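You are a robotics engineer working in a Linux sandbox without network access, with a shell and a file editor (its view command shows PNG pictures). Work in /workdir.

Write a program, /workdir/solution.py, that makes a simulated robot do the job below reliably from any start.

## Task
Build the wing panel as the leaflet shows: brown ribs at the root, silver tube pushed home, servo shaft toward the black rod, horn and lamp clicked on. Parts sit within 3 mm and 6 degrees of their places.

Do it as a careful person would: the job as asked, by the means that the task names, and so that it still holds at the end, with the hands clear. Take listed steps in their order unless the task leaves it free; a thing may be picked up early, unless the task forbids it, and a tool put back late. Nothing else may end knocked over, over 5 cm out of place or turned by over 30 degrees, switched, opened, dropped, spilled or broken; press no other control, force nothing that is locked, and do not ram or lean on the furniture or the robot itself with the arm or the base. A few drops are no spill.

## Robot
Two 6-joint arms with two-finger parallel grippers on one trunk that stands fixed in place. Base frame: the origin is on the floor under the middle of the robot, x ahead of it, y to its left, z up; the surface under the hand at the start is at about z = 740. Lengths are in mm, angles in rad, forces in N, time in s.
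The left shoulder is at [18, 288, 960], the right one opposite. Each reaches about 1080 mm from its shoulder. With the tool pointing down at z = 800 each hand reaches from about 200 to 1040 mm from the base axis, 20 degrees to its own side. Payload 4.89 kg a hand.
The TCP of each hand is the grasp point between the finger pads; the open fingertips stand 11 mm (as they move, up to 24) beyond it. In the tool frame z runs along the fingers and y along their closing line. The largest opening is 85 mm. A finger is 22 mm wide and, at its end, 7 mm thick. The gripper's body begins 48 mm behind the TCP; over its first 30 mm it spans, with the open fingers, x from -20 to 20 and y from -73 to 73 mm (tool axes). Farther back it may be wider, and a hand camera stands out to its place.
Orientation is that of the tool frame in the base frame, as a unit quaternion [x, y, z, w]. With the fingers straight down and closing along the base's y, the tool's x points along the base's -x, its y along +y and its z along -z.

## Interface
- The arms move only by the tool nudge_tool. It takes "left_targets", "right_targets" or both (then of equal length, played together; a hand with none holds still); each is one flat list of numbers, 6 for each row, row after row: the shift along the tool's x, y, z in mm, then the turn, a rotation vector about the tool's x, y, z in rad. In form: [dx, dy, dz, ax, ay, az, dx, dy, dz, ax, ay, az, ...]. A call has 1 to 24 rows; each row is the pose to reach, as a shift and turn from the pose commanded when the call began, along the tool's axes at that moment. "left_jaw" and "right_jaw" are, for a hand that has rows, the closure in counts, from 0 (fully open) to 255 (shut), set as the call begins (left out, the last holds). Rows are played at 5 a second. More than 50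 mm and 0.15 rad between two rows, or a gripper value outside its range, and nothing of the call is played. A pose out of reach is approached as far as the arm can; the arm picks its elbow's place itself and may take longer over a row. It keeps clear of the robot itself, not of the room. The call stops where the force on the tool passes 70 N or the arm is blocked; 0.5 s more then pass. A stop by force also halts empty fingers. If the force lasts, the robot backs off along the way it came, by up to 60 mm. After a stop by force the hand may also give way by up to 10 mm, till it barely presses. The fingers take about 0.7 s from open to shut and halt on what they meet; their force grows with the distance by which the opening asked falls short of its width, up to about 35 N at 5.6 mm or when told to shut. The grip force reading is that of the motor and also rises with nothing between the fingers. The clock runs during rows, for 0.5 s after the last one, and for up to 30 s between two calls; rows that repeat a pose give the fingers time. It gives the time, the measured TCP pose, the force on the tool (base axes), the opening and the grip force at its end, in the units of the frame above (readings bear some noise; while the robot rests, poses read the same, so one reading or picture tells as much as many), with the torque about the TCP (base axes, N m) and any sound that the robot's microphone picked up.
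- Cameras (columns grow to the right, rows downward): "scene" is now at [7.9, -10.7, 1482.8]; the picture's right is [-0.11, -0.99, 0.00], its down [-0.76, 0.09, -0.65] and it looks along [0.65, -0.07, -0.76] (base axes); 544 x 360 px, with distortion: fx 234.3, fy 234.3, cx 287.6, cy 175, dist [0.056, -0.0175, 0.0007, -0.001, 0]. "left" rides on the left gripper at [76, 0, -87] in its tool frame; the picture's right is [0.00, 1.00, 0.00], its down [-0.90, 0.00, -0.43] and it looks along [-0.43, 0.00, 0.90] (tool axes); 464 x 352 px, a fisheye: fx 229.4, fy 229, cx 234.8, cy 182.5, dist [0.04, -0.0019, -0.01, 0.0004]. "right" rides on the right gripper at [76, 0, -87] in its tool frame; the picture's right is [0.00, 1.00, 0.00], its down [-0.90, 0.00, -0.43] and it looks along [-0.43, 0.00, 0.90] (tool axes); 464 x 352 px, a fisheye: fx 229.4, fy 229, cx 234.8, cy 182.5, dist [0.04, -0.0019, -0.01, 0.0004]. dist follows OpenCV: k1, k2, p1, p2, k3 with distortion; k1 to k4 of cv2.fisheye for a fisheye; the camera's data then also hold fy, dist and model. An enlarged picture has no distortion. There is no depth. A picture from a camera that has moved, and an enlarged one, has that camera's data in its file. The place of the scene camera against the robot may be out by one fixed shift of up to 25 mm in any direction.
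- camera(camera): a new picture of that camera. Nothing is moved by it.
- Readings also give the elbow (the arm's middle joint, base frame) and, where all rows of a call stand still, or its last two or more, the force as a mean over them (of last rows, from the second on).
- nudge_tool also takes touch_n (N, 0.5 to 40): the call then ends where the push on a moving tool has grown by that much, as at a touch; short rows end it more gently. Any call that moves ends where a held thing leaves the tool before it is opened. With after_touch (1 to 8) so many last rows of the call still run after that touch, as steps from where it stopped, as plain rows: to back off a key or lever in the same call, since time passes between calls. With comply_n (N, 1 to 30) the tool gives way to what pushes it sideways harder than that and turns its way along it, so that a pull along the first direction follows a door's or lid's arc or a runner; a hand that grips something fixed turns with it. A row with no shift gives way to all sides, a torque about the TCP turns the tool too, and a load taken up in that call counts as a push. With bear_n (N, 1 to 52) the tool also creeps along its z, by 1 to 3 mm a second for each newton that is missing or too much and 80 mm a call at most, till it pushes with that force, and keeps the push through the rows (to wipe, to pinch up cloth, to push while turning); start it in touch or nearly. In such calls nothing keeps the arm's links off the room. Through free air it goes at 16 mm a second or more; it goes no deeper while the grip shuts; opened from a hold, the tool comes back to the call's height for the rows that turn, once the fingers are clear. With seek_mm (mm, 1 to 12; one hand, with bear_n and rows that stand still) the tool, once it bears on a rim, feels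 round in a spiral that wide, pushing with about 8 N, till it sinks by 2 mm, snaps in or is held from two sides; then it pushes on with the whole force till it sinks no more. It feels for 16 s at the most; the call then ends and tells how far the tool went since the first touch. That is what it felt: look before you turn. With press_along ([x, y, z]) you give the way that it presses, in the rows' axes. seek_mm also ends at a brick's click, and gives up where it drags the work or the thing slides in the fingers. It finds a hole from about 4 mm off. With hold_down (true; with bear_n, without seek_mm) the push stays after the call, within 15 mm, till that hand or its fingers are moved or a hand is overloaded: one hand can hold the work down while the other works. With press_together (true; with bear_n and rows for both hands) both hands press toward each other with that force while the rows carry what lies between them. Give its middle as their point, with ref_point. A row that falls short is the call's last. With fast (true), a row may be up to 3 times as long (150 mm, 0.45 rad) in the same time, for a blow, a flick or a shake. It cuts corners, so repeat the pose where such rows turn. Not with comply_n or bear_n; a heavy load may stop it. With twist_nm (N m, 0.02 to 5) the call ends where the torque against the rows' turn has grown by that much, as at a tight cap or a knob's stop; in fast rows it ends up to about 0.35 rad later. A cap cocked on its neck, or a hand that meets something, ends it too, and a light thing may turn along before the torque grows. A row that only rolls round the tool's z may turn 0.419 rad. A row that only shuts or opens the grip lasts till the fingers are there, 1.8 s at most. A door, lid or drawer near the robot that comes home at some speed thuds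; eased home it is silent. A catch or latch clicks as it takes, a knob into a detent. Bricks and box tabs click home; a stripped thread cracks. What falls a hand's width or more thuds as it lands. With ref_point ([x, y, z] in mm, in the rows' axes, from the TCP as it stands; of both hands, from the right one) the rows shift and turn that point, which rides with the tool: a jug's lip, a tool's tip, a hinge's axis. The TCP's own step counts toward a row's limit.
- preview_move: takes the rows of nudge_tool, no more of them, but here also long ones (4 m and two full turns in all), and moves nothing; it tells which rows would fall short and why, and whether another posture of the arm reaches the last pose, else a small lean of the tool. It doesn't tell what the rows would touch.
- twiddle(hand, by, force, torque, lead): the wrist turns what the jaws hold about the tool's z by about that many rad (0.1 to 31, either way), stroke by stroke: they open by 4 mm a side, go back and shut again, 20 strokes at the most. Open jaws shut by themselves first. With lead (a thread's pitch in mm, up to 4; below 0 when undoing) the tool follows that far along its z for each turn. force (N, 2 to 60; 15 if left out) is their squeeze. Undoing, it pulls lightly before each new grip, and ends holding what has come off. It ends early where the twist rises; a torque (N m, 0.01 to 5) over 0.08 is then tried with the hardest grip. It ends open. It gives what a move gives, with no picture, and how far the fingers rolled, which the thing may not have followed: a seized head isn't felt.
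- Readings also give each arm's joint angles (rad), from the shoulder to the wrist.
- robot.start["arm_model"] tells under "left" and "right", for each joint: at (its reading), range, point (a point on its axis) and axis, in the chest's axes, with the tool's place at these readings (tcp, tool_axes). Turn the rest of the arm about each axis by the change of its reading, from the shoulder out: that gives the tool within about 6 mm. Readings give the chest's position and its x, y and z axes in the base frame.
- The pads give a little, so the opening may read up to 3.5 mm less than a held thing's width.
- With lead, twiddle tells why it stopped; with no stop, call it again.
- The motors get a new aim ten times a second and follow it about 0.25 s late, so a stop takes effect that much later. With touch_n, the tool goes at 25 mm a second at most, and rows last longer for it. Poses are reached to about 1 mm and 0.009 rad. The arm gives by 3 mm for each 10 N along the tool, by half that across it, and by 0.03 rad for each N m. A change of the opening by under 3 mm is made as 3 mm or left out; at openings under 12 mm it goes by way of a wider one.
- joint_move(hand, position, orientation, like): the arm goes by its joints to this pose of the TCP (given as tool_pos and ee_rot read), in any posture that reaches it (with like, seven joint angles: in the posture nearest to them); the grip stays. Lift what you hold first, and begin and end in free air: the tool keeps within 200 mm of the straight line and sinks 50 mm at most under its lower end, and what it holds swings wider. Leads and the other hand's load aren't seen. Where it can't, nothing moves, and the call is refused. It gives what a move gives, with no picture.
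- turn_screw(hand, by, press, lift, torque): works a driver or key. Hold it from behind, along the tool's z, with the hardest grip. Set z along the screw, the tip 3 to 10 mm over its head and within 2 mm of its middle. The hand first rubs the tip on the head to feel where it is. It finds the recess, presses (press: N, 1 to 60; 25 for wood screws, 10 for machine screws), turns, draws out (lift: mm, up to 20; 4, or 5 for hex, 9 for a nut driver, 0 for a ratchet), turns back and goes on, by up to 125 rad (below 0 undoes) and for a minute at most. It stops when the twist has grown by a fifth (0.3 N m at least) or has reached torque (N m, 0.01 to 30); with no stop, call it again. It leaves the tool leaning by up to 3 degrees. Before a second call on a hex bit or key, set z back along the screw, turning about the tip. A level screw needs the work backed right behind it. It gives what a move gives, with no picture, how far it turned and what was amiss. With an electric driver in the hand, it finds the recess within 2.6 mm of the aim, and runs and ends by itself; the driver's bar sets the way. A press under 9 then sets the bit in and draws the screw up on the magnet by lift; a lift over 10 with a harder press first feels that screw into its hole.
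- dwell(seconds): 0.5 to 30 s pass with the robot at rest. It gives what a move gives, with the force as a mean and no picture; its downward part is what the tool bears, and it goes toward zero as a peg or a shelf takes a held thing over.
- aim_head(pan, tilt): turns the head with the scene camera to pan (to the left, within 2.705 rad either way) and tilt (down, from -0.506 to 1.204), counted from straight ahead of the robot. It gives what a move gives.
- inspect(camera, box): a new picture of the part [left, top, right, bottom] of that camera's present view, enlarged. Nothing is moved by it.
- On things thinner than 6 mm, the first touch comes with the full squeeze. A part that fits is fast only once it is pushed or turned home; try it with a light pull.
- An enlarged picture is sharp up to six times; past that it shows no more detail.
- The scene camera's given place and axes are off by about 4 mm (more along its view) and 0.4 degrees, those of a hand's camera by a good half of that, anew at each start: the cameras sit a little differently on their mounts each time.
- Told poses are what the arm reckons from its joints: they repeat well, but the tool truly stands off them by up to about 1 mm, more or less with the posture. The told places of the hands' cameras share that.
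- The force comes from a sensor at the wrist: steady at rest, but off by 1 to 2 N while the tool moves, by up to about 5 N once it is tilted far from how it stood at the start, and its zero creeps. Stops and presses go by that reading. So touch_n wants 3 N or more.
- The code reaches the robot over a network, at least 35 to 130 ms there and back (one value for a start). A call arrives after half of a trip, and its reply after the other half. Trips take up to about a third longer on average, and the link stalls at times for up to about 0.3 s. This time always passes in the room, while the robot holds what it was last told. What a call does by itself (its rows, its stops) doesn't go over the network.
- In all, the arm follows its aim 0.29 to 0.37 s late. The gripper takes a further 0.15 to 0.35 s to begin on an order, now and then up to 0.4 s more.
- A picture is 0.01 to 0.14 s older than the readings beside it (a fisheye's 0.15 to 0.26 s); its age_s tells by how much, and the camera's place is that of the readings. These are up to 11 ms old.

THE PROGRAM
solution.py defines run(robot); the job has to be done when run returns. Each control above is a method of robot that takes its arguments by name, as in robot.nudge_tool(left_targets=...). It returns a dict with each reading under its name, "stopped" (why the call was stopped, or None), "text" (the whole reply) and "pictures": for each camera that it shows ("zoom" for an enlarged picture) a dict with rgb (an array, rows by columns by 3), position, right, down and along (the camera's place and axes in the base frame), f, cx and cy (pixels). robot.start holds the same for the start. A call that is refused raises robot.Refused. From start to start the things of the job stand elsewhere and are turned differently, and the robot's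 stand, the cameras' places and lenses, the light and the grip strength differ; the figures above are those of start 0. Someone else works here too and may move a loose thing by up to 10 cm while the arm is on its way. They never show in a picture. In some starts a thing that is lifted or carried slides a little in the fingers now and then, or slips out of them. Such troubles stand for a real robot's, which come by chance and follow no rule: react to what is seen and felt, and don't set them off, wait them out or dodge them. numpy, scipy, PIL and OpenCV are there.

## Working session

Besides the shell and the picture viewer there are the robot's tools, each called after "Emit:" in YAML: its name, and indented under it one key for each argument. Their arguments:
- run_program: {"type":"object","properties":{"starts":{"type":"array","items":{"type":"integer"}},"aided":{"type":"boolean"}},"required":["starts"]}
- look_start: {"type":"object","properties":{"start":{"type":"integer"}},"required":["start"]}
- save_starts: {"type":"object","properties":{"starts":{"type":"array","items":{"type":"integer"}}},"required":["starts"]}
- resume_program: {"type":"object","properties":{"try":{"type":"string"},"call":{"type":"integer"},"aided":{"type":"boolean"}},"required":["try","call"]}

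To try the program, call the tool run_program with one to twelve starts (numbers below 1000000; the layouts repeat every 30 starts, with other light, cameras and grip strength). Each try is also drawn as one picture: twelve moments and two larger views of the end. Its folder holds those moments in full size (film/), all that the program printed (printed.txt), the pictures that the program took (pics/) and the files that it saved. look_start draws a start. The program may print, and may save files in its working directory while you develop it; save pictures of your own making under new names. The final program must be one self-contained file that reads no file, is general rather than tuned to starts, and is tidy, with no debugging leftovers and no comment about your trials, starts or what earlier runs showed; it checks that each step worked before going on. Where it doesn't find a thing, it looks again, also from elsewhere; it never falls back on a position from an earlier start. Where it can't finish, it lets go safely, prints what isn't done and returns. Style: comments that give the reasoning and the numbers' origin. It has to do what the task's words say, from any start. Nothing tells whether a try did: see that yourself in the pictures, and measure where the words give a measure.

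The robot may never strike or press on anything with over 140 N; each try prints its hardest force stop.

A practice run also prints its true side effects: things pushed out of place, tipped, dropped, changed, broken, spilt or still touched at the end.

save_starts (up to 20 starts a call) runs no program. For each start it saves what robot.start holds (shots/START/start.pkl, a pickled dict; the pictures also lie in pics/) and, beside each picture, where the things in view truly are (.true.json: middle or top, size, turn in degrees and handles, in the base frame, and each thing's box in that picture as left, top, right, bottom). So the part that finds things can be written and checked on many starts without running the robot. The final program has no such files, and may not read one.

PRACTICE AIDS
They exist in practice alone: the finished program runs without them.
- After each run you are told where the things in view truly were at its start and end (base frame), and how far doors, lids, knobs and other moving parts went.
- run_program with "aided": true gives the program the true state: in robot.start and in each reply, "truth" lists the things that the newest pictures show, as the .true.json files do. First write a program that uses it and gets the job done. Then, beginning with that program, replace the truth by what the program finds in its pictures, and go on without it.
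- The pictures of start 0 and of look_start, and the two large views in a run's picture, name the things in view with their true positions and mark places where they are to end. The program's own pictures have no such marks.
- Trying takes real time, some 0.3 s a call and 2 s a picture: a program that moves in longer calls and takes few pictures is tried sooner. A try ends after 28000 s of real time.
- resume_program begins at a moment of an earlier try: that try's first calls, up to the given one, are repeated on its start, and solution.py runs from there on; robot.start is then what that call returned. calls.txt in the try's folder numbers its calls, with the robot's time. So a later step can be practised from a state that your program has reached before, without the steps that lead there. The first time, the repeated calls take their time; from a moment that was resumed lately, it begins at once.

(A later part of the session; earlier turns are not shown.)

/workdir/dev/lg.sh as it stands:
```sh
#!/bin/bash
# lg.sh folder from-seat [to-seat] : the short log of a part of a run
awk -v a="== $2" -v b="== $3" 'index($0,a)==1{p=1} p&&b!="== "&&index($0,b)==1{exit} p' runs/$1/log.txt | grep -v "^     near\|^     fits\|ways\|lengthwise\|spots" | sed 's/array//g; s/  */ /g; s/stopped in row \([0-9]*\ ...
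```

Emit:
run_program:
  starts: [8,9,10,11,12,13,14,15,16,17,18,19]
  aided: true

```text
start 8: the simulator could not run this start; take another

start 9: the simulator could not run this start; take another

start 10: the program ran to its end; ended at 1016 s after 650 calls; force stops 0; side effects: none; picture: runs/044_start10/film.png
truly, at the start (base frame, mm): spruce spar middle [435.0, 19.0, 757.0], turned -92.0 degrees; spruce spar middle [469.0, 18.0, 757.0], turned -92.0 degrees; spruce spar middle [503.0, 17.0, 757.0], turned -92.0 degrees; plywood rib middle [731.0, -350.0, 759.0], turned -70.0 degrees; plywood rib middle [700.0, -265.0, 759.0], turned -70.0 degrees; plywood rib middle [751.0, -406.0, 759.0], turned -70.0 degrees; balsa rib middle [690.0, -237.0, 759.0], turned -70.0 degrees; balsa rib middle [721.0, -322.0, 759.0], turned -70.0 degrees; balsa rib middle [741.0, -378.0, 759.0], turned -70.0 degrees; balsa rib middle [710.0, -293.0, 759.0], turned -70.0 degrees; white wing tip middle [496.0, -358.0, 757.0], turned -8.0 degrees; carbon rod middle [722.0, 434.0, 757.0], turned -16.0 degrees; aluminium joiner tube middle [712.0, 399.0, 758.0], turned -16.0 degrees; trailing edge strip middle [734.0, 475.0, 756.0], turned -16.0 degrees; servo mount middle [746.0, 304.0, 747.0], turned -12.0 degrees; aileron servo middle [669.0, 324.0, 757.0], turned -2.0 degrees
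truly, at the end (base frame, mm): spruce spar middle [678.0, 51.0, 787.0], turned -90.0 degrees; spruce spar middle [618.0, 52.0, 795.0], turned -90.0 degrees; spruce spar middle [618.0, 52.0, 773.0], turned -90.0 degrees; plywood rib middle [642.0, 170.0, 784.0], turned -90.0 degrees; plywood rib middle [642.0, 215.0, 784.0], turned -90.0 degrees; plywood rib middle [642.0, 125.0, 784.0], turned -90.0 degrees; balsa rib middle [643.0, 80.0, 784.0], turned -90.0 degrees; balsa rib middle [643.0, -35.0, 784.0], turned -90.0 degrees; balsa rib middle [643.0, -75.0, 784.0], turned -90.0 degrees; balsa rib middle [643.0, 35.0, 784.0], turned -90.0 degrees; white wing tip middle [643.0, -122.0, 787.0], turned -90.0 degrees; carbon rod middle [572.0, 52.0, 788.0], turned -90.0 degrees; aluminium joiner tube middle [639.0, 176.0, 783.0], turned -90.0 degrees; trailing edge strip middle [741.0, 58.0, 772.0], turned -90.0 degrees; servo mount middle [648.0, -1.0, 793.0], turned -90.0 degrees; aileron servo middle [649.0, -1.0, 797.0], turned 0.0 degrees
The wing panel is built.
OFF: ['rib 1 [-2.1, 1.1, -0.6]', 'rib 2 [-1.9, 1.1, -0.6]', 'rib 3 [-1.7, 1.1, -0.6]', 'trailing edge [0.2, 1.6, -1.7]', 'silver tube [-1.9, 2.1, -1.6]']

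start 11: the simulator could not run this start; take another

start 12: the program ran to its end; ended at 1056 s after 663 calls; force stops 0; side effects: none; picture: runs/044_start12/film.png
truly, at the start (base frame, mm): spruce spar middle [580.0, 79.0, 757.0], turned -87.0 degrees; spruce spar middle [614.0, 81.0, 757.0], turned -87.0 degrees; spruce spar middle [647.0, 83.0, 757.0], turned -87.0 degrees; plywood rib middle [854.0, -291.0, 759.0], turned -86.0 degrees; plywood rib middle [847.0, -201.0, 759.0], turned -86.0 degrees; plywood rib middle [858.0, -351.0, 759.0], turned -86.0 degrees; balsa rib middle [844.0, -172.0, 759.0], turned -86.0 degrees; balsa rib middle [851.0, -261.0, 759.0], turned -86.0 degrees; balsa rib middle [856.0, -321.0, 759.0], turned -86.0 degrees; balsa rib middle [849.0, -231.0, 759.0], turned -86.0 degrees; white wing tip middle [679.0, -232.0, 757.0], turned -10.0 degrees; carbon rod middle [811.0, 450.0, 757.0], turned 10.0 degrees; aluminium joiner tube middle [818.0, 415.0, 758.0], turned 10.0 degrees; trailing edge strip middle [803.0, 493.0, 756.0], turned 10.0 degrees; servo mount middle [726.0, 573.0, 747.0], turned -87.0 degrees; aileron servo middle [605.0, 350.0, 757.0], turned -68.0 degrees
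truly, at the end (base frame, mm): spruce spar middle [828.0, 101.0, 787.0], turned -90.0 degrees; spruce spar middle [768.0, 101.0, 795.0], turned -90.0 degrees; spruce spar middle [768.0, 102.0, 773.0], turned -90.0 degrees; plywood rib middle [793.0, 220.0, 784.0], turned -90.0 degrees; plywood rib middle [793.0, 265.0, 784.0], turned -90.0 degrees; plywood rib middle [793.0, 175.0, 784.0], turned -90.0 degrees; balsa rib middle [793.0, 131.0, 784.0], turned -90.0 degrees; balsa rib middle [794.0, 16.0, 784.0], turned -90.0 degrees; balsa rib middle [794.0, -24.0, 784.0], turned -90.0 degrees; balsa rib middle [793.0, 85.0, 784.0], turned -90.0 degrees; white wing tip middle [793.0, -72.0, 787.0], turned -90.0 degrees; carbon rod middle [722.0, 101.0, 788.0], turned -90.0 degrees; aluminium joiner tube middle [789.0, 226.0, 783.0], turned 90.0 degrees; trailing edge strip middle [892.0, 108.0, 772.0], turned -90.0 degrees; servo mount middle [798.0, 50.0, 793.0], turned -90.0 degrees; aileron servo middle [799.0, 50.0, 797.0], turned 0.0 degrees
wing tip: the wing tip slipped out of the fingers
wing tip: the right arm was stopped: stopped in row 2 (right hand): the held thing left the tool; the commanded pose is now the measured one
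The wing panel is built.
OFF: ['silver tube [-2.0, 0.1, -0.8]']

start 13: the program ran to its end; ended at 1054 s after 667 calls; force stops 0; side effects: none; picture: runs/044_start13/film.png
truly, at the start (base frame, mm): spruce spar middle [439.0, 96.0, 757.0], turned -91.0 degrees; spruce spar middle [473.0, 96.0, 757.0], turned -91.0 degrees; spruce spar middle [507.0, 95.0, 757.0], turned -91.0 degrees; plywood rib middle [757.0, -304.0, 759.0], turned -106.0 degrees; plywood rib middle [781.0, -218.0, 759.0], turned -106.0 degrees; plywood rib middle [740.0, -362.0, 759.0], turned -106.0 degrees; balsa rib middle [790.0, -189.0, 759.0], turned -106.0 degrees; balsa rib middle [765.0, -275.0, 759.0], turned -106.0 degrees; balsa rib middle [749.0, -333.0, 759.0], turned -106.0 degrees; balsa rib middle [773.0, -247.0, 759.0], turned -106.0 degrees; white wing tip middle [516.0, -192.0, 757.0], turned 23.0 degrees; carbon rod middle [609.0, 510.0, 757.0], turned 6.0 degrees; aluminium joiner tube middle [613.0, 475.0, 758.0], turned 6.0 degrees; trailing edge strip middle [605.0, 553.0, 756.0], turned 6.0 degrees; servo mount middle [497.0, 398.0, 747.0], turned 165.0 degrees; aileron servo middle [560.0, 315.0, 757.0], turned -79.0 degrees
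truly, at the end (base frame, mm): spruce spar middle [677.0, 101.0, 787.0], turned -90.0 degrees; spruce spar middle [617.0, 101.0, 795.0], turned -90.0 degrees; spruce spar middle [618.0, 102.0, 773.0], turned -90.0 degrees; plywood rib middle [642.0, 220.0, 784.0], turned -90.0 degrees; plywood rib middle [642.0, 265.0, 784.0], turned -90.0 degrees; plywood rib middle [642.0, 175.0, 784.0], turned -90.0 degrees; balsa rib middle [642.0, 130.0, 784.0], turned -90.0 degrees; balsa rib middle [642.0, 15.0, 784.0], turned -90.0 degrees; balsa rib middle [642.0, -25.0, 784.0], turned -90.0 degrees; balsa rib middle [642.0, 85.0, 784.0], turned -90.0 degrees; white wing tip middle [642.0, -72.0, 787.0], turned -90.0 degrees; carbon rod middle [571.0, 101.0, 788.0], turned -90.0 degrees; aluminium joiner tube middle [639.0, 225.0, 783.0], turned 90.0 degrees; trailing edge strip middle [741.0, 108.0, 772.0], turned -90.0 degrees; servo mount middle [647.0, 50.0, 793.0], turned -90.0 degrees; aileron servo middle [647.0, 50.0, 797.0], turned 0.0 degrees
The wing panel is built.
OFF: ['trailing edge [0.9, 0.8, -1.8]']

start 14: the program ran to its end; ended at 1033 s after 639 calls; force stops 0; side effects: none; picture: runs/044_start14/film.png
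truly, at the start (base frame, mm): spruce spar middle [382.0, 118.0, 757.0], turned -85.0 degrees; spruce spar middle [416.0, 121.0, 757.0], turned -85.0 degrees; spruce spar middle [449.0, 124.0, 757.0], turned -85.0 degrees; plywood rib middle [660.0, -296.0, 759.0], turned -78.0 degrees; plywood rib middle [642.0, -208.0, 759.0], turned -78.0 degrees; plywood rib middle [673.0, -355.0, 759.0], turned -78.0 degrees; balsa rib middle [636.0, -178.0, 759.0], turned -78.0 degrees; balsa rib middle [654.0, -267.0, 759.0], turned -78.0 degrees; balsa rib middle [666.0, -325.0, 759.0], turned -78.0 degrees; balsa rib middle [648.0, -237.0, 759.0], turned -78.0 degrees; white wing tip middle [429.0, -292.0, 757.0], turned -106.0 degrees; carbon rod middle [535.0, 492.0, 757.0], turned 12.0 degrees; aluminium joiner tube middle [542.0, 457.0, 758.0], turned 12.0 degrees; trailing edge strip middle [526.0, 534.0, 756.0], turned 12.0 degrees; servo mount middle [409.0, 387.0, 747.0], turned -9.0 degrees; aileron servo middle [632.0, 355.0, 757.0], turned 87.0 degrees
truly, at the end (base frame, mm): spruce spar middle [628.0, 101.0, 787.0], turned -90.0 degrees; spruce spar middle [568.0, 101.0, 795.0], turned -90.0 degrees; spruce spar middle [568.0, 102.0, 773.0], turned -90.0 degrees; plywood rib middle [593.0, 220.0, 784.0], turned -90.0 degrees; plywood rib middle [593.0, 265.0, 784.0], turned -90.0 degrees; plywood rib middle [593.0, 175.0, 784.0], turned -90.0 degrees; balsa rib middle [593.0, 130.0, 784.0], turned -90.0 degrees; balsa rib middle [593.0, 15.0, 784.0], turned -90.0 degrees; balsa rib middle [593.0, -25.0, 784.0], turned -90.0 degrees; balsa rib middle [593.0, 85.0, 784.0], turned -90.0 degrees; white wing tip middle [593.0, -72.0, 787.0], turned -90.0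 degrees; carbon rod middle [522.0, 101.0, 788.0], turned -90.0 degrees; aluminium joiner tube middle [590.0, 225.0, 783.0], turned 90.0 degrees; trailing edge strip middle [691.0, 108.0, 772.0], turned -90.0 degrees; servo mount middle [598.0, 50.0, 793.0], turned -90.0 degrees; aileron servo middle [598.0, 49.0, 797.0], turned 0.0 degrees
The wing panel is built.
OFF: []

start 15: the program ran to its end; ended at 1272 s after 771 calls; force stops 0; side effects: none; picture: runs/044_start15/film.png
truly, at the start (base frame, mm): spruce spar middle [484.0, 53.0, 757.0], turned -90.0 degrees; spruce spar middle [518.0, 53.0, 757.0], turned -90.0 degrees; spruce spar middle [552.0, 54.0, 757.0], turned -90.0 degrees; plywood rib middle [759.0, -342.0, 759.0], turned -51.0 degrees; plywood rib middle [702.0, -272.0, 759.0], turned -51.0 degrees; plywood rib middle [796.0, -389.0, 759.0], turned -51.0 degrees; balsa rib middle [683.0, -248.0, 759.0], turned -51.0 degrees; balsa rib middle [740.0, -318.0, 759.0], turned -51.0 degrees; balsa rib middle [777.0, -365.0, 759.0], turned -51.0 degrees; balsa rib middle [721.0, -295.0, 759.0], turned -51.0 degrees; white wing tip middle [548.0, -294.0, 757.0], turned -154.0 degrees; carbon rod middle [661.0, 441.0, 757.0], turned 7.0 degrees; aluminium joiner tube middle [666.0, 406.0, 758.0], turned 7.0 degrees; trailing edge strip middle [656.0, 484.0, 756.0], turned 7.0 degrees; servo mount middle [609.0, 304.0, 747.0], turned -173.0 degrees; aileron servo middle [734.0, 326.0, 757.0], turned 114.0 degrees
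truly, at the end (base frame, mm): spruce spar middle [728.0, 51.0, 787.0], turned -90.0 degrees; spruce spar middle [668.0, 52.0, 795.0], turned -90.0 degrees; spruce spar middle [668.0, 52.0, 773.0], turned -90.0 degrees; plywood rib middle [693.0, 170.0, 784.0], turned -90.0 degrees; plywood rib middle [693.0, 215.0, 784.0], turned -90.0 degrees; plywood rib middle [694.0, 125.0, 784.0], turned -90.0 degrees; balsa rib middle [694.0, 80.0, 784.0], turned -90.0 degrees; balsa rib middle [694.0, -35.0, 784.0], turned -90.0 degrees; balsa rib middle [694.0, -75.0, 784.0], turned -90.0 degrees; balsa rib middle [694.0, 35.0, 784.0], turned -90.0 degrees; white wing tip middle [694.0, -122.0, 787.0], turned -90.0 degrees; carbon rod middle [623.0, 52.0, 788.0], turned -90.0 degrees; aluminium joiner tube middle [690.0, 175.0, 783.0], turned 90.0 degrees; trailing edge strip middle [791.0, 58.0, 772.0], turned -90.0 degrees; servo mount middle [698.0, -1.0, 793.0], turned -90.0 degrees; aileron servo middle [698.0, -1.0, 797.0], turned 0.0 degrees
lamp: the fingers did not close on the lamp
The wing panel is built.
OFF: ['rib 3 [2.2, 0.4, 0.2]', 'rib 4 [2.1, 0.4, 0.2]', 'rib 5 [1.9, 0.4, 0.2]', 'black rod [2.0, 1.3, -0.0]']

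start 16: the program ran to its end; ended at 1021 s after 653 calls; force stops 0; side effects: none; picture: runs/044_start16/film.png
truly, at the start (base frame, mm): spruce spar middle [389.0, 75.0, 757.0], turned -94.0 degrees; spruce spar middle [423.0, 73.0, 757.0], turned -94.0 degrees; spruce spar middle [457.0, 70.0, 757.0], turned -94.0 degrees; plywood rib middle [636.0, -327.0, 759.0], turned -89.0 degrees; plywood rib middle [634.0, -237.0, 759.0], turned -89.0 degrees; plywood rib middle [638.0, -387.0, 759.0], turned -89.0 degrees; balsa rib middle [633.0, -207.0, 759.0], turned -89.0 degrees; balsa rib middle [636.0, -297.0, 759.0], turned -89.0 degrees; balsa rib middle [637.0, -357.0, 759.0], turned -89.0 degrees; balsa rib middle [635.0, -267.0, 759.0], turned -89.0 degrees; white wing tip middle [459.0, -305.0, 757.0], turned 44.0 degrees; carbon rod middle [670.0, 427.0, 757.0], turned 14.0 degrees; aluminium joiner tube middle [679.0, 392.0, 758.0], turned 14.0 degrees; trailing edge strip middle [660.0, 469.0, 756.0], turned 14.0 degrees; servo mount middle [796.0, 262.0, 747.0], turned 26.0 degrees; aileron servo middle [567.0, 306.0, 757.0], turned 91.0 degrees
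truly, at the end (base frame, mm): spruce spar middle [628.0, 52.0, 787.0], turned -90.0 degrees; spruce spar middle [568.0, 52.0, 795.0], turned -90.0 degrees; spruce spar middle [568.0, 52.0, 773.0], turned -90.0 degrees; plywood rib middle [593.0, 170.0, 784.0], turned -90.0 degrees; plywood rib middle [593.0, 215.0, 784.0], turned -90.0 degrees; plywood rib middle [593.0, 125.0, 784.0], turned -90.0 degrees; balsa rib middle [593.0, 80.0, 784.0], turned -90.0 degrees; balsa rib middle [593.0, -35.0, 784.0], turned -90.0 degrees; balsa rib middle [593.0, -75.0, 784.0], turned -90.0 degrees; balsa rib middle [593.0, 35.0, 784.0], turned -90.0 degrees; white wing tip middle [593.0, -122.0, 787.0], turned -90.0 degrees; carbon rod middle [522.0, 52.0, 788.0], turned -90.0 degrees; aluminium joiner tube middle [590.0, 176.0, 783.0], turned 90.0 degrees; trailing edge strip middle [691.0, 58.0, 772.0], turned -90.0 degrees; servo mount middle [598.0, -1.0, 793.0], turned -90.0 degrees; aileron servo middle [599.0, -1.0, 797.0], turned 0.0 degrees
The wing panel is built.
OFF: ['silver tube [-1.0, 1.6, -1.2]']

start 17: the program ran to its end; ended at 1051 s after 671 calls; force stops 0; side effects: none; picture: runs/044_start17/film.png
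truly, at the start (base frame, mm): spruce spar middle [540.0, 177.0, 757.0], turned -87.0 degrees; spruce spar middle [574.0, 179.0, 757.0], turned -87.0 degrees; spruce spar middle [608.0, 181.0, 757.0], turned -87.0 degrees; plywood rib middle [783.0, -219.0, 759.0], turned -88.0 degrees; plywood rib middle [780.0, -129.0, 759.0], turned -88.0 degrees; plywood rib middle [785.0, -279.0, 759.0], turned -88.0 degrees; balsa rib middle [779.0, -99.0, 759.0], turned -88.0 degrees; balsa rib middle [782.0, -189.0, 759.0], turned -88.0 degrees; balsa rib middle [784.0, -249.0, 759.0], turned -88.0 degrees; balsa rib middle [781.0, -159.0, 759.0], turned -88.0 degrees; white wing tip middle [578.0, -181.0, 757.0], turned 41.0 degrees; carbon rod middle [790.0, 575.0, 757.0], turned -13.0 degrees; aluminium joiner tube middle [782.0, 540.0, 758.0], turned -13.0 degrees; trailing edge strip middle [800.0, 617.0, 756.0], turned -13.0 degrees; servo mount middle [846.0, 415.0, 747.0], turned 5.0 degrees; aileron servo middle [694.0, 400.0, 757.0], turned -4.0 degrees
truly, at the end (base frame, mm): spruce spar middle [778.0, 151.0, 787.0], turned -90.0 degrees; spruce spar middle [718.0, 151.0, 795.0], turned -90.0 degrees; spruce spar middle [718.0, 152.0, 773.0], turned -90.0 degrees; plywood rib middle [743.0, 270.0, 784.0], turned -90.0 degrees; plywood rib middle [743.0, 315.0, 784.0], turned -90.0 degrees; plywood rib middle [743.0, 225.0, 784.0], turned -90.0 degrees; balsa rib middle [743.0, 180.0, 784.0], turned -90.0 degrees; balsa rib middle [744.0, 65.0, 784.0], turned -90.0 degrees; balsa rib middle [744.0, 25.0, 784.0], turned -90.0 degrees; balsa rib middle [743.0, 135.0, 784.0], turned -90.0 degrees; white wing tip middle [743.0, -22.0, 787.0], turned -90.0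 degrees; carbon rod middle [672.0, 151.0, 788.0], turned -90.0 degrees; aluminium joiner tube middle [740.0, 276.0, 783.0], turned -90.0 degrees; trailing edge strip middle [841.0, 157.0, 772.0], turned -90.0 degrees; servo mount middle [748.0, 99.0, 793.0], turned -90.0 degrees; aileron servo middle [748.0, 99.0, 797.0], turned 0.0 degrees
lamp: the fingers did not close on the lamp
The wing panel is built.
OFF: ['trailing edge [0.1, -1.8, -1.4]', 'servo mount [-0.7, -1.9, -0.1]', 'servo [-0.7, -1.9, 0.3]']

start 18: the program ran to its end; ended at 1070 s after 640 calls; force stops 0; side effects: none; picture: runs/044_start18/film.png
truly, at the start (base frame, mm): spruce spar middle [421.0, 15.0, 757.0], turned -89.0 degrees; spruce spar middle [455.0, 15.0, 757.0], turned -89.0 degrees; spruce spar middle [489.0, 15.0, 757.0], turned -89.0 degrees; plywood rib middle [674.0, -384.0, 759.0], turned -86.0 degrees; plywood rib middle [668.0, -294.0, 759.0], turned -86.0 degrees; plywood rib middle [678.0, -444.0, 759.0], turned -86.0 degrees; balsa rib middle [666.0, -264.0, 759.0], turned -86.0 degrees; balsa rib middle [672.0, -354.0, 759.0], turned -86.0 degrees; balsa rib middle [676.0, -414.0, 759.0], turned -86.0 degrees; balsa rib middle [670.0, -324.0, 759.0], turned -86.0 degrees; white wing tip middle [485.0, -350.0, 757.0], turned 67.0 degrees; carbon rod middle [670.0, 393.0, 757.0], turned 3.0 degrees; aluminium joiner tube middle [672.0, 358.0, 758.0], turned 3.0 degrees; trailing edge strip middle [668.0, 437.0, 756.0], turned 3.0 degrees; servo mount middle [854.0, 169.0, 747.0], turned -27.0 degrees; aileron servo middle [657.0, 249.0, 757.0], turned -134.0 degrees
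truly, at the end (base frame, mm): spruce spar middle [678.0, 1.0, 787.0], turned -90.0 degrees; spruce spar middle [618.0, 1.0, 795.0], turned -90.0 degrees; spruce spar middle [618.0, 2.0, 773.0], turned -90.0 degrees; plywood rib middle [643.0, 120.0, 784.0], turned -90.0 degrees; plywood rib middle [642.0, 165.0, 784.0], turned -90.0 degrees; plywood rib middle [643.0, 75.0, 784.0], turned -90.0 degrees; balsa rib middle [643.0, 30.0, 784.0], turned -90.0 degrees; balsa rib middle [643.0, -85.0, 784.0], turned -90.0 degrees; balsa rib middle [643.0, -125.0, 784.0], turned -90.0 degrees; balsa rib middle [643.0, -15.0, 784.0], turned -90.0 degrees; white wing tip middle [643.0, -171.0, 787.0], turned -90.0 degrees; carbon rod middle [572.0, 1.0, 788.0], turned -90.0 degrees; aluminium joiner tube middle [639.0, 125.0, 783.0], turned 90.0 degrees; trailing edge strip middle [741.0, 8.0, 772.0], turned -90.0 degrees; servo mount middle [647.0, -50.0, 793.0], turned -90.0 degrees; aileron servo middle [648.0, -50.0, 797.0], turned 0.0 degrees
The wing panel is built.
OFF: []

start 19: the program ran to its end; ended at 1082 s after 638 calls; force stops 0; side effects: none; picture: runs/044_start19/film.png
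truly, at the start (base frame, mm): spruce spar middle [472.0, 82.0, 757.0], turned -90.0 degrees; spruce spar middle [506.0, 82.0, 757.0], turned -90.0 degrees; spruce spar middle [540.0, 82.0, 757.0], turned -90.0 degrees; plywood rib middle [742.0, -292.0, 759.0], turned -120.0 degrees; plywood rib middle [787.0, -214.0, 759.0], turned -120.0 degrees; plywood rib middle [712.0, -344.0, 759.0], turned -120.0 degrees; balsa rib middle [801.0, -188.0, 759.0], turned -120.0 degrees; balsa rib middle [757.0, -266.0, 759.0], turned -120.0 degrees; balsa rib middle [727.0, -318.0, 759.0], turned -120.0 degrees; balsa rib middle [772.0, -240.0, 759.0], turned -120.0 degrees; white wing tip middle [522.0, -274.0, 757.0], turned 151.0 degrees; carbon rod middle [726.0, 493.0, 757.0], turned -15.0 degrees; aluminium joiner tube middle [717.0, 458.0, 758.0], turned -15.0 degrees; trailing edge strip middle [737.0, 534.0, 756.0], turned -15.0 degrees; servo mount middle [791.0, 348.0, 747.0], turned 70.0 degrees; aileron servo middle [639.0, 317.0, 757.0], turned 65.0 degrees
truly, at the end (base frame, mm): spruce spar middle [729.0, 102.0, 787.0], turned -90.0 degrees; spruce spar middle [669.0, 101.0, 795.0], turned -90.0 degrees; spruce spar middle [668.0, 102.0, 773.0], turned -90.0 degrees; plywood rib middle [694.0, 220.0, 784.0], turned -90.0 degrees; plywood rib middle [693.0, 265.0, 784.0], turned -90.0 degrees; plywood rib middle [694.0, 175.0, 784.0], turned -90.0 degrees; balsa rib middle [693.0, 130.0, 784.0], turned -90.0 degrees; balsa rib middle [693.0, 15.0, 784.0], turned -90.0 degrees; balsa rib middle [693.0, -25.0, 784.0], turned -90.0 degrees; balsa rib middle [693.0, 85.0, 784.0], turned -90.0 degrees; white wing tip middle [694.0, -72.0, 787.0], turned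 -90.0 degrees; carbon rod middle [623.0, 101.0, 788.0], turned -90.0 degrees; aluminium joiner tube middle [690.0, 226.0, 783.0], turned -90.0 degrees; trailing edge strip middle [791.0, 108.0, 772.0], turned -90.0 degrees; servo mount middle [699.0, 49.0, 793.0], turned -90.0 degrees; aileron servo middle [699.0, 49.0, 797.0], turned 0.0 degrees
The wing panel is built.
OFF: ['servo mount [-0.6, -2.1, 0.8]', 'servo [-0.6, -2.1, 1.1]']
```

```bash
cd /workdir; ls runs | grep 044; cat dev/hooks.py; free -g; nproc
```

```text
044_start10
044_start11
044_start12
044_start13
044_start14
044_start15
044_start16
044_start17
044_start18
044_start19
044_start8
044_start9


# ---- development only
import pickle as _pk, io as _io, base64 as _b64, zlib as _zl
np.set_printoptions(precision=2,suppress=True,linewidth=170,legacy='1.25')
def _pack(r):
    r=dict(r); r['pictures']={k:{**v,'rgb':None} for k,v in r.get('pictures',{}).items()}
    r.pop('arm_model',None); r['text']=r.get('text','')[:2500]; return r
class _Enough(Exception): pass
_LIMIT=[10**9]
class _Rec:
    def __init__(s,robot):
        s._r=robot; s.start=robot.start; s.Refused=robot.Refused; s._f=open('rec.pkl','wb'); s.n=0
        _pk.dump(('start',{},_pack(robot.start)),s._f)
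    def __getattr__(s,name):
        def f(**k):
            s.n+=1
            if s.n>_LIMIT[0]:
                _LIMIT[0]=10**9; raise _Enough()
            r=getattr(s._r,name)(**k)
            _pk.dump((name,k,_pack(r)),s._f); s._f.flush(); return r
        return f
def _names():
    return {k:v for k,v in globals().items() if isinstance(v,(Shape,Kind)) or (isinstance(v,type) and v.__module__==Shape.__module__)}
def snapshot(builder):
    robot=builder.link.robot
    if getattr(robot,'replay',False) is True: return
    builder.link.reply=_pack(builder.link.reply)
    for c in (builder.head,*builder.arms): c.data={**c.data,'rgb':None}
    o=builder.overview; builder.overview=(cv2.imencode('.jpg',cv2.resize(o.rgb,None,fx=.25,fy=.25,interpolation=cv2.INTER_AREA))[1],o.focal/4,o.centre/4,o.pose,o.mat)
    with open(f'state_{robot.n+_OFFSET[0]}.pkl','wb') as f: _pickler(f,robot).dump(builder)
    builder.overview=o
def restore(data,robot):
    names={**_names(),'robot':robot}
    class U(_pk.Unpickler):
        def persistent_load(s,k): return gripper(*k) if isinstance(k,tuple) else names[k]
    b=U(_io.BytesIO(data)).load()
    if isinstance(getattr(b,'overview',None),tuple): b.overview=Picture(cv2.imdecode(b.overview[0],1),*b.overview[1:4],b.overview[4]); b.overview.mat=MAT
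    return b
_run=run; _OFFSET=[0]; _STATE=None
def run(robot):
    robot=robot if getattr(robot,'replay',False) is True else _Rec(robot)
    if _STATE:
        builder=restore(_zl.decompress(_b64.b64decode(_STATE)),robot)
        builder.link.reply={**builder.link.reply,**robot.start}
        fresh=leaflet_steps()
        for old,new in zip(builder.seats,fresh): new.part=old.part
        builder.seats=fresh
        Builder.prepare=lambda self:None
        Builder.__new__=lambda cls,*a:builder
        Builder.__init__=lambda self,*a:None
    _run(robot)
DEG=np.array([1,1,1,57.3,57.3,57.3]); _shown=[0]; SHOW=[None]
_cases=[]
def _pickler(f,robot=None):
    ids={id(v):k for k,v in _names().items()}; ids[id(robot)]='robot'
    class P(_pk.Pickler):
        def persistent_id(s,o): return ids.get(id(o)) or getattr(o,'_key',None) if isinstance(o,Shape) else ids.get(id(o)) if o is not None else None
    return P(f)
_gripper=gripper
def gripper(*a):
    g=_gripper(*a); g._key=a; return g
_picture=Camera.picture
def _numbered(self,*a):
    p=_picture(self,*a); p.call=self.link.robot.n; p.mat=self.mat
    if max(p.rgb.shape)>700 and not SHOW[0] and getattr(self.link.robot,'replay',False) is not True: cv2.imwrite(f'pano_{p.call}.jpg',p.rgb[:,:,::-1],[1,97,cv2.IMWRITE_JPEG_SAMPLING_FACTOR,0x111111])
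    return p
Camera.picture=_numbered
def show(tag,pictures,items,*extra):
    _shown[0]+=1
    if SHOW[0]: return SHOW[0](_shown[0],tag,pictures,items)
    if not _cases: _cases.append(open('cases.pkl','wb'))
    f=_io.BytesIO(); _pickler(f).dump((tag,[(p.call,p.focal,p.centre,p.pose,p.mat,p.blockers) for p in pictures],items,extra))
    _pk.dump(f.getvalue(),_cases[0]); _cases[0].flush()
_print=print; _log=[]
def log(*a,**k):
    # the long log goes to a file, so that the reply of a run stays short
    if _log==[]: _log.append(open('log.txt','w'))
    _print(*a,**k,file=_log[0],flush=True)
def print(*a,**k):
    log(*a,**k)
    if not ('only' in _FAULTS and str(a[0]).startswith('Not done')): _print(*a,**k)
# fault injection: the fingers are opened for a moment somewhere along a carry
_FAULTS={}; _fault={'rng':None,'due':{}}
_grasp=Builder.grasp
def _faulty_grasp(self,part,hold):
    _grasp(self,part,hold)
    if _fault['rng'] is None: _fault['rng']=np.random.default_rng([_FAULTS.get('seed',0),int(abs(self.left.jig[1,3])*7)])
    rng=_fault['rng']; p=_FAULTS.get(part.kind.name,_FAULTS.get('all',0)); part._tried=getattr(part,'_tried',0)+1; first=part._tried in _FAULTS.get('times',(1,))
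    rows=_FAULTS.get('early',7) if rng.random()<_FAULTS.get('share',0.7) else _FAULTS.get('rows',22)
    _fault['due'][hold.arm.name]=int(rng.integers(2,rows)) if first and rng.random()<p else None
Builder.grasp=_faulty_grasp
_play=Arm.play
def _faulty_play(self,poses,opening=None,**o):
    due=_fault['due'].get(self.name)
    if due is None or not self.held or o: return _play(self,poses,opening,**o)
    if due>=len(poses):
        _fault['due'][self.name]-=len(poses); return _play(self,poses,opening,**o)
    _fault['due'][self.name]=None; log('   INJECT')
    if due>1: _play(self,poses[:due-1])
    _play(self,poses[max(due-1,0):due+2],self.width+12)
    _play(self,[self.tool],0); return _play(self,[self.tool])
Arm.play=_faulty_play

# aided runs: how far each part truly ends from its place
_finish=Builder.finish
def _judged(self):
    _finish(self)
    if 'truth' not in self.link.reply: return
    self.head.aim((20,-160,0)); truth=self.link.reply['truth']; out=[]
    names={'spar':'spruce spar','brown rib':'plywood rib','balsa rib':'balsa rib','wing tip':'white wing tip','trailing edge':'trailing edge strip','black rod':'carbon rod','silver tube':'aluminium joiner tube','servo mount':'servo mount','servo':'aileron servo'}
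    jig=self.left.jig
    for seat in self.seats:
        if seat.kind.name not in names or seat.part is None: continue
        target=seat.target if not seat.base else seat.base.pose@seat.pose
        want=carry(jig@target,seat.kind.shape.middle)+(0,0,0.7)
        errs=[np.array(t['centre'])-want for t in truth if t['name']==names[seat.kind.name]]
        e=min(errs,key=norm) if errs else np.full(3,999)
        if norm(e)>2.0: out.append(f'{seat.name} {e.round(1).tolist()}')
    print('OFF:',out)
Builder.finish=_judged

# a seat gets so many calls; the run ends at the first seat that fails before the small parts
_fit=Builder.fit
def _bounded(self,seat):
    if seat.base and not seat.base.part: return
    if 'only' in _FAULTS and seat.name not in _FAULTS['only']: return
    _LIMIT[0]=self.link.robot.n+_FAULTS.get('limit',330)
    try: _fit(self,seat)
    except (Trouble,_Enough) as t:
        print('FAILED',seat.name,t or 'out of calls')
        if seat.kind.shape.radius>50 and seat.kind is not SILVER_TUBE: raise Trouble('given up')
        _LIMIT[0]=10**9; self.free_hands()
    finally: _LIMIT[0]=10**9
Builder.fit=_bounded
_true_up=Builder.true_up
Builder.true_up=lambda self,seat:seat.part and _true_up(self,seat)
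               total        used        free      shared  buff/cache   available
Mem:               3           0           3           0           0           3
Swap:              0           0           0
2
```

```bash
cd /workdir; for s in 8 9 11; do echo == $s; ls runs/044_start$s | head -8; ls runs/044_start$s | wc -l; tail -3 runs/044_start$s/calls.txt 2>/dev/null | cut -c1-200; tail -5 runs/044_start$s/log.txt 2>/dev/null| cut -c1-200; done; df -h /workdir | tail -1; du -sh runs
```

```text
== 8
cases.pkl
log.txt
pano_16.jpg
pics
printed.txt
rec.pkl
solution.py
state_38.pkl
8
     ways [0.68, 0.68]
   sight [ 0.27 -0.47  0.11 -0.   -0.16  0.08] 0.63
   grasp right [51.5  0.   3. ] dir [ 0.  0. -1.] w 10.0 lean 0.0 roll 0.84 cost 0.9 call 49
   closed 10.0 miss [ 0.24 -0.03 -0.05  0.04 -0.15  0.22] force [-1.7, -0.2, 0.1]
     near 0.49 [ 0.09  0.2  -0.16 -0.    0.    0.04] far 0.48 [ 0.09  0.2  -0.17 -0.    0.    0.04]
== 9
cases.pkl
log.txt
pano_18.jpg
pics
printed.txt
rec.pkl
solution.py
state_40.pkl
8
- [0. 0. 0.]; - [ 232. -194.   -7.]; - [  65. -544.   -6.]; balsa rib [  74. -455.   -6.]; brown rib [  71. -485.   -6.]; balsa rib [  68. -514.   -6.]; balsa rib [  65. -544.   -6.]; brown rib [  62.
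     lengthwise 1.5 1.59 0.69
     lengthwise -0.75 1.7 1.27
     ways [0.66, 0.66]
   sight [ 1.5   1.39  0.   -0.    0.    0.19] 0.63
== 11
cases.pkl
log.txt
pano_16.jpg
pics
printed.txt
rec.pkl
solution.py
7
     lengthwise -6.5 1.59 0.14
     lengthwise 6.5 1.59 0.14
     lengthwise -1.75 2.19 0.58
     lengthwise 1.75 2.2 0.59
- [0. 0. 0.]; - [ 262. -141.   -1.]; - [  72. -522.  -25.]; balsa rib [ 111. -440.  -25.]; brown rib [  98. -467.  -25.]; balsa rib [  85. -495.  -25.]; balsa rib [  72. -522.  -25.]; brown rib [  59.
/dev/vda        252G  6.2G   75G   8% /
4.7G	runs
```

```bash
cd /workdir; dev/lg.sh 044_start15 "lamp" "zzz" | cut -c1-190 | head -60; echo; dev/lg.sh 044_start17 "lamp" "zzz" | cut -c1-190 | head -40
```

```text
== lamp call 584 t 935.0
 sight [-0.31 0.41 -0.02 -0.01 0.02 5.21] 0.63
 grasp right [0. 0. 5.] dir [0. 0. -1.] w 13.0 lean 0.0 roll -0.09 cost 1.0 call 593
 closed 0.0 miss [0.27 -0.19 0.16 0.03 -0.06 -0.01] force [0.3, -0.2, 0.8]
lamp: the fingers did not close on the lamp
 discover [-177. -448. 15.] 0.53 (([-170.47, -450.67, 8.08]), ([-1. , 0.08, -0.]), ([-0., 0., 1.])) call 617
 sight [-0.3 0.12 -0.03 -0.01 0.01 -2.09] 0.67
 grasp right [0. 0. 5.] dir [0. 0. -1.] w 13.0 lean 0.0 roll -0.24 cost 1.0 call 624
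 closed 12.9 miss [0.12 -0.07 -0.35 0.11 0.15 0.26] force [0.6, -0.1, 1.5]
 held [-0.21 0.05 -0.04 -0. 0.02 -0.] 0.44 call 634
 base [0.52 -0.05 0. 0.02 0.13 -0.07]
 feel [0. -1.] [-0.19 0.47 0.76 -0.17 0.1 0.18] [0.6, 0.1, 1.8] stop
 press 12 [0.45 -0.25 0.66] [0.9, 0.2, 2.2] 
 press 18 [0.35 0.05 -2.14] [0.0, 0.3, 2.3] heard: snap
== horn call 641 t 1023.1
 sight [-0.76 0.62 -0.02 0.02 0. 0.09] 0.53
 make room None
 shove left [-82.39 -18.33 32.81] [-4.13 6.85 0.] True call 647
 shoved [-3.14 5.47 0.37] [1.7, -2.3, 3.7] None
 discover [111. 29. 15.] 0.27 (([118.89, 29.26, 14.52]), ([-0.92, 0.23, -0.3]), ([-0.36, -0.29, 0.89])) call 672
 discover [122. -365. 15.] 0.38 (([129.53, -366.64, 14.4]), ([0.99, -0.12, 0.04]), ([-0.01, -0.37, -0.93])) call 682
 discover [-62. -161. 15.] 0.25 (([-62.69, -193.39, 14.51]), ([-0.04, -0.91, -0.4]), ([-0.04, -0.4 , 0.91])) call 692
 discover [-82. -14. 0.] 0.55 (([-82.99, -15.16, 4.59]), ([-0.47, -0.88, -0.]), ([-0., -0., 1.])) call 700
 sight [-0.06 0.42 -0.02 0.02 -0. -1.25] 0.52
 grasp left [0. 0. 7.9] dir [0. 0. -1.] w 27.7 lean 0.0 roll -0.23 cost 2.1 call 707
 closed 27.6 miss [0.03 -0.2 -0.14 -0.06 0.23 0.16] force [1.6, -0.6, 0.5]
 lay down [-148.25 70. 0. 0. 0. 0.] call 711
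 discover [-148. 67. 15.] 0.52 (([-140.32, 69.31, 4.4]), ([1. , 0.03, -0.]), ([0., -0., 1.])) call 738
 sight [0.06 0.07 -0.03 -0. -0. 0.07] 0.64
 grasp left [0. 0. 4.5] dir [0. 0. -1.] w 11.0 lean 0.0 roll 0.04 cost 1.3 call 745
 closed 10.8 miss [0.15 0.24 -0.27 -0.08 0.06 -0.1] force [1.5, -0.2, 1.0]
 held [0.17 -0.46 -0. 0.02 0.04 -0.21] 0.53 call 755
 base [0.17 0.13 0.01 -0.07 0.11 0.15]
 feel [0. 0.] [0.71 -0.74 1.9 0.1 -0.19 0.1] [0.5, -0.6, 1.6] stop
 press 12 [0.43 -0.67 1.7] [0.9, 0.3, 2.9] 
 press 18 [0.73 -0.68 -1.7] [0.9, -0.1, 2.0] heard: snap
 placed [-0.8 -0.78 -0.01 0.02 0.05 0.33] 0.63
The wing panel is built.
OFF: ['rib 3 [2.2, 0.4, 0.2]', 'rib 4 [2.1, 0.4, 0.2]', 'rib 5 [1.9, 0.4, 0.2]', 'black rod [2.0, 1.3, -0.0]']

== lamp call 578 t 908.6
 sight [-1.16 -0.12 -0.01 -0.01 0.01 -6.05] 0.67
 grasp right [0. 0. 5.] dir [0. 0. -1.] w 13.0 lean 0.0 roll -0.13 cost 1.0 call 587
 closed 0.0 miss [-0.24 -0.44 0.28 -0.28 -0.09 -0.06] force [0.4, 0.2, 0.4]
lamp: the fingers did not close on the lamp
 discover [-166. -415. 15.] 0.49 (([-159.13, -416.51, 8.14]), ([-0.99, 0.16, -0.]), ([-0., 0., 1.])) call 609
 sight [-0.29 -0.4 -0.01 0. 0.02 17.47] 0.62
 grasp right [0. 0. 5.] dir [0. 0. -1.] w 13.0 lean 0.0 roll -0.2 cost 0.9 call 616
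 closed 12.2 miss [-0.32 -0.14 -0.08 0.15 -0.04 -0.07] force [0.6, -0.3, 0.2]
 held [-0.3 -0.29 0.02 -0. 0.01 -0.01] 0.5 call 626
 base [0.08 0.02 -0.01 0.02 0.01 -0.29]
 feel [0. 0.] [0.37 0.08 0.53 -0.03 0.06 0.24] [0.5, -0.6, 1.1] stop
 press 12 [-0.09 0.11 0.43] [0.4, -0.3, 1.9] 
 press 18 [0.2 0.1 -1.57] [0.4, -0.3, 0.5] heard: snap
== horn call 633 t 995.1
 sight [3.56 0.23 0.01 0. -0. 0.31] 0.48
 grasp left [0. 0. 4.5] dir [0. 0. -1.] w 11.0 lean 0.0 roll 1.5 cost 1.4 call 642
 closed 10.9 miss [0.32 0.03 0.04 -0.14 -0.05 -0.11] force [0.2, -0.8, 0.6]
 held [-2.88 0.46 -2.15 -0. -0.2 0.07] 0.48 call 652
 base [-0.1 0.03 0. -0.02 0.02 0.05]
 held [0.22 0.32 0.01 0.01 0. 0.05] 0.46 call 655
 base [-0.04 0. 0.01 -0.03 0.07 0.02]
 feel [0. 0.] [0.6 -0.26 0.1 0.03 0.22 0.12] [0.8, -0.6, 1.4] stop
 press 12 [1.1 -0.66 -0.01] [0.7, -0.3, 2.9] 
 press 18 [0.7 -0.57 -3.01] [0.6, -0.7, 1.6] heard: snap
 placed [-0.15 -0.67 0.04 0.03 -0.08 -0.02] 0.64
The wing panel is built.
OFF: ['trailing edge [0.1, -1.8, -1.4]', 'servo mount [-0.7, -1.9, -0.1]', 'servo [-0.7, -1.9, 0.3]']
```

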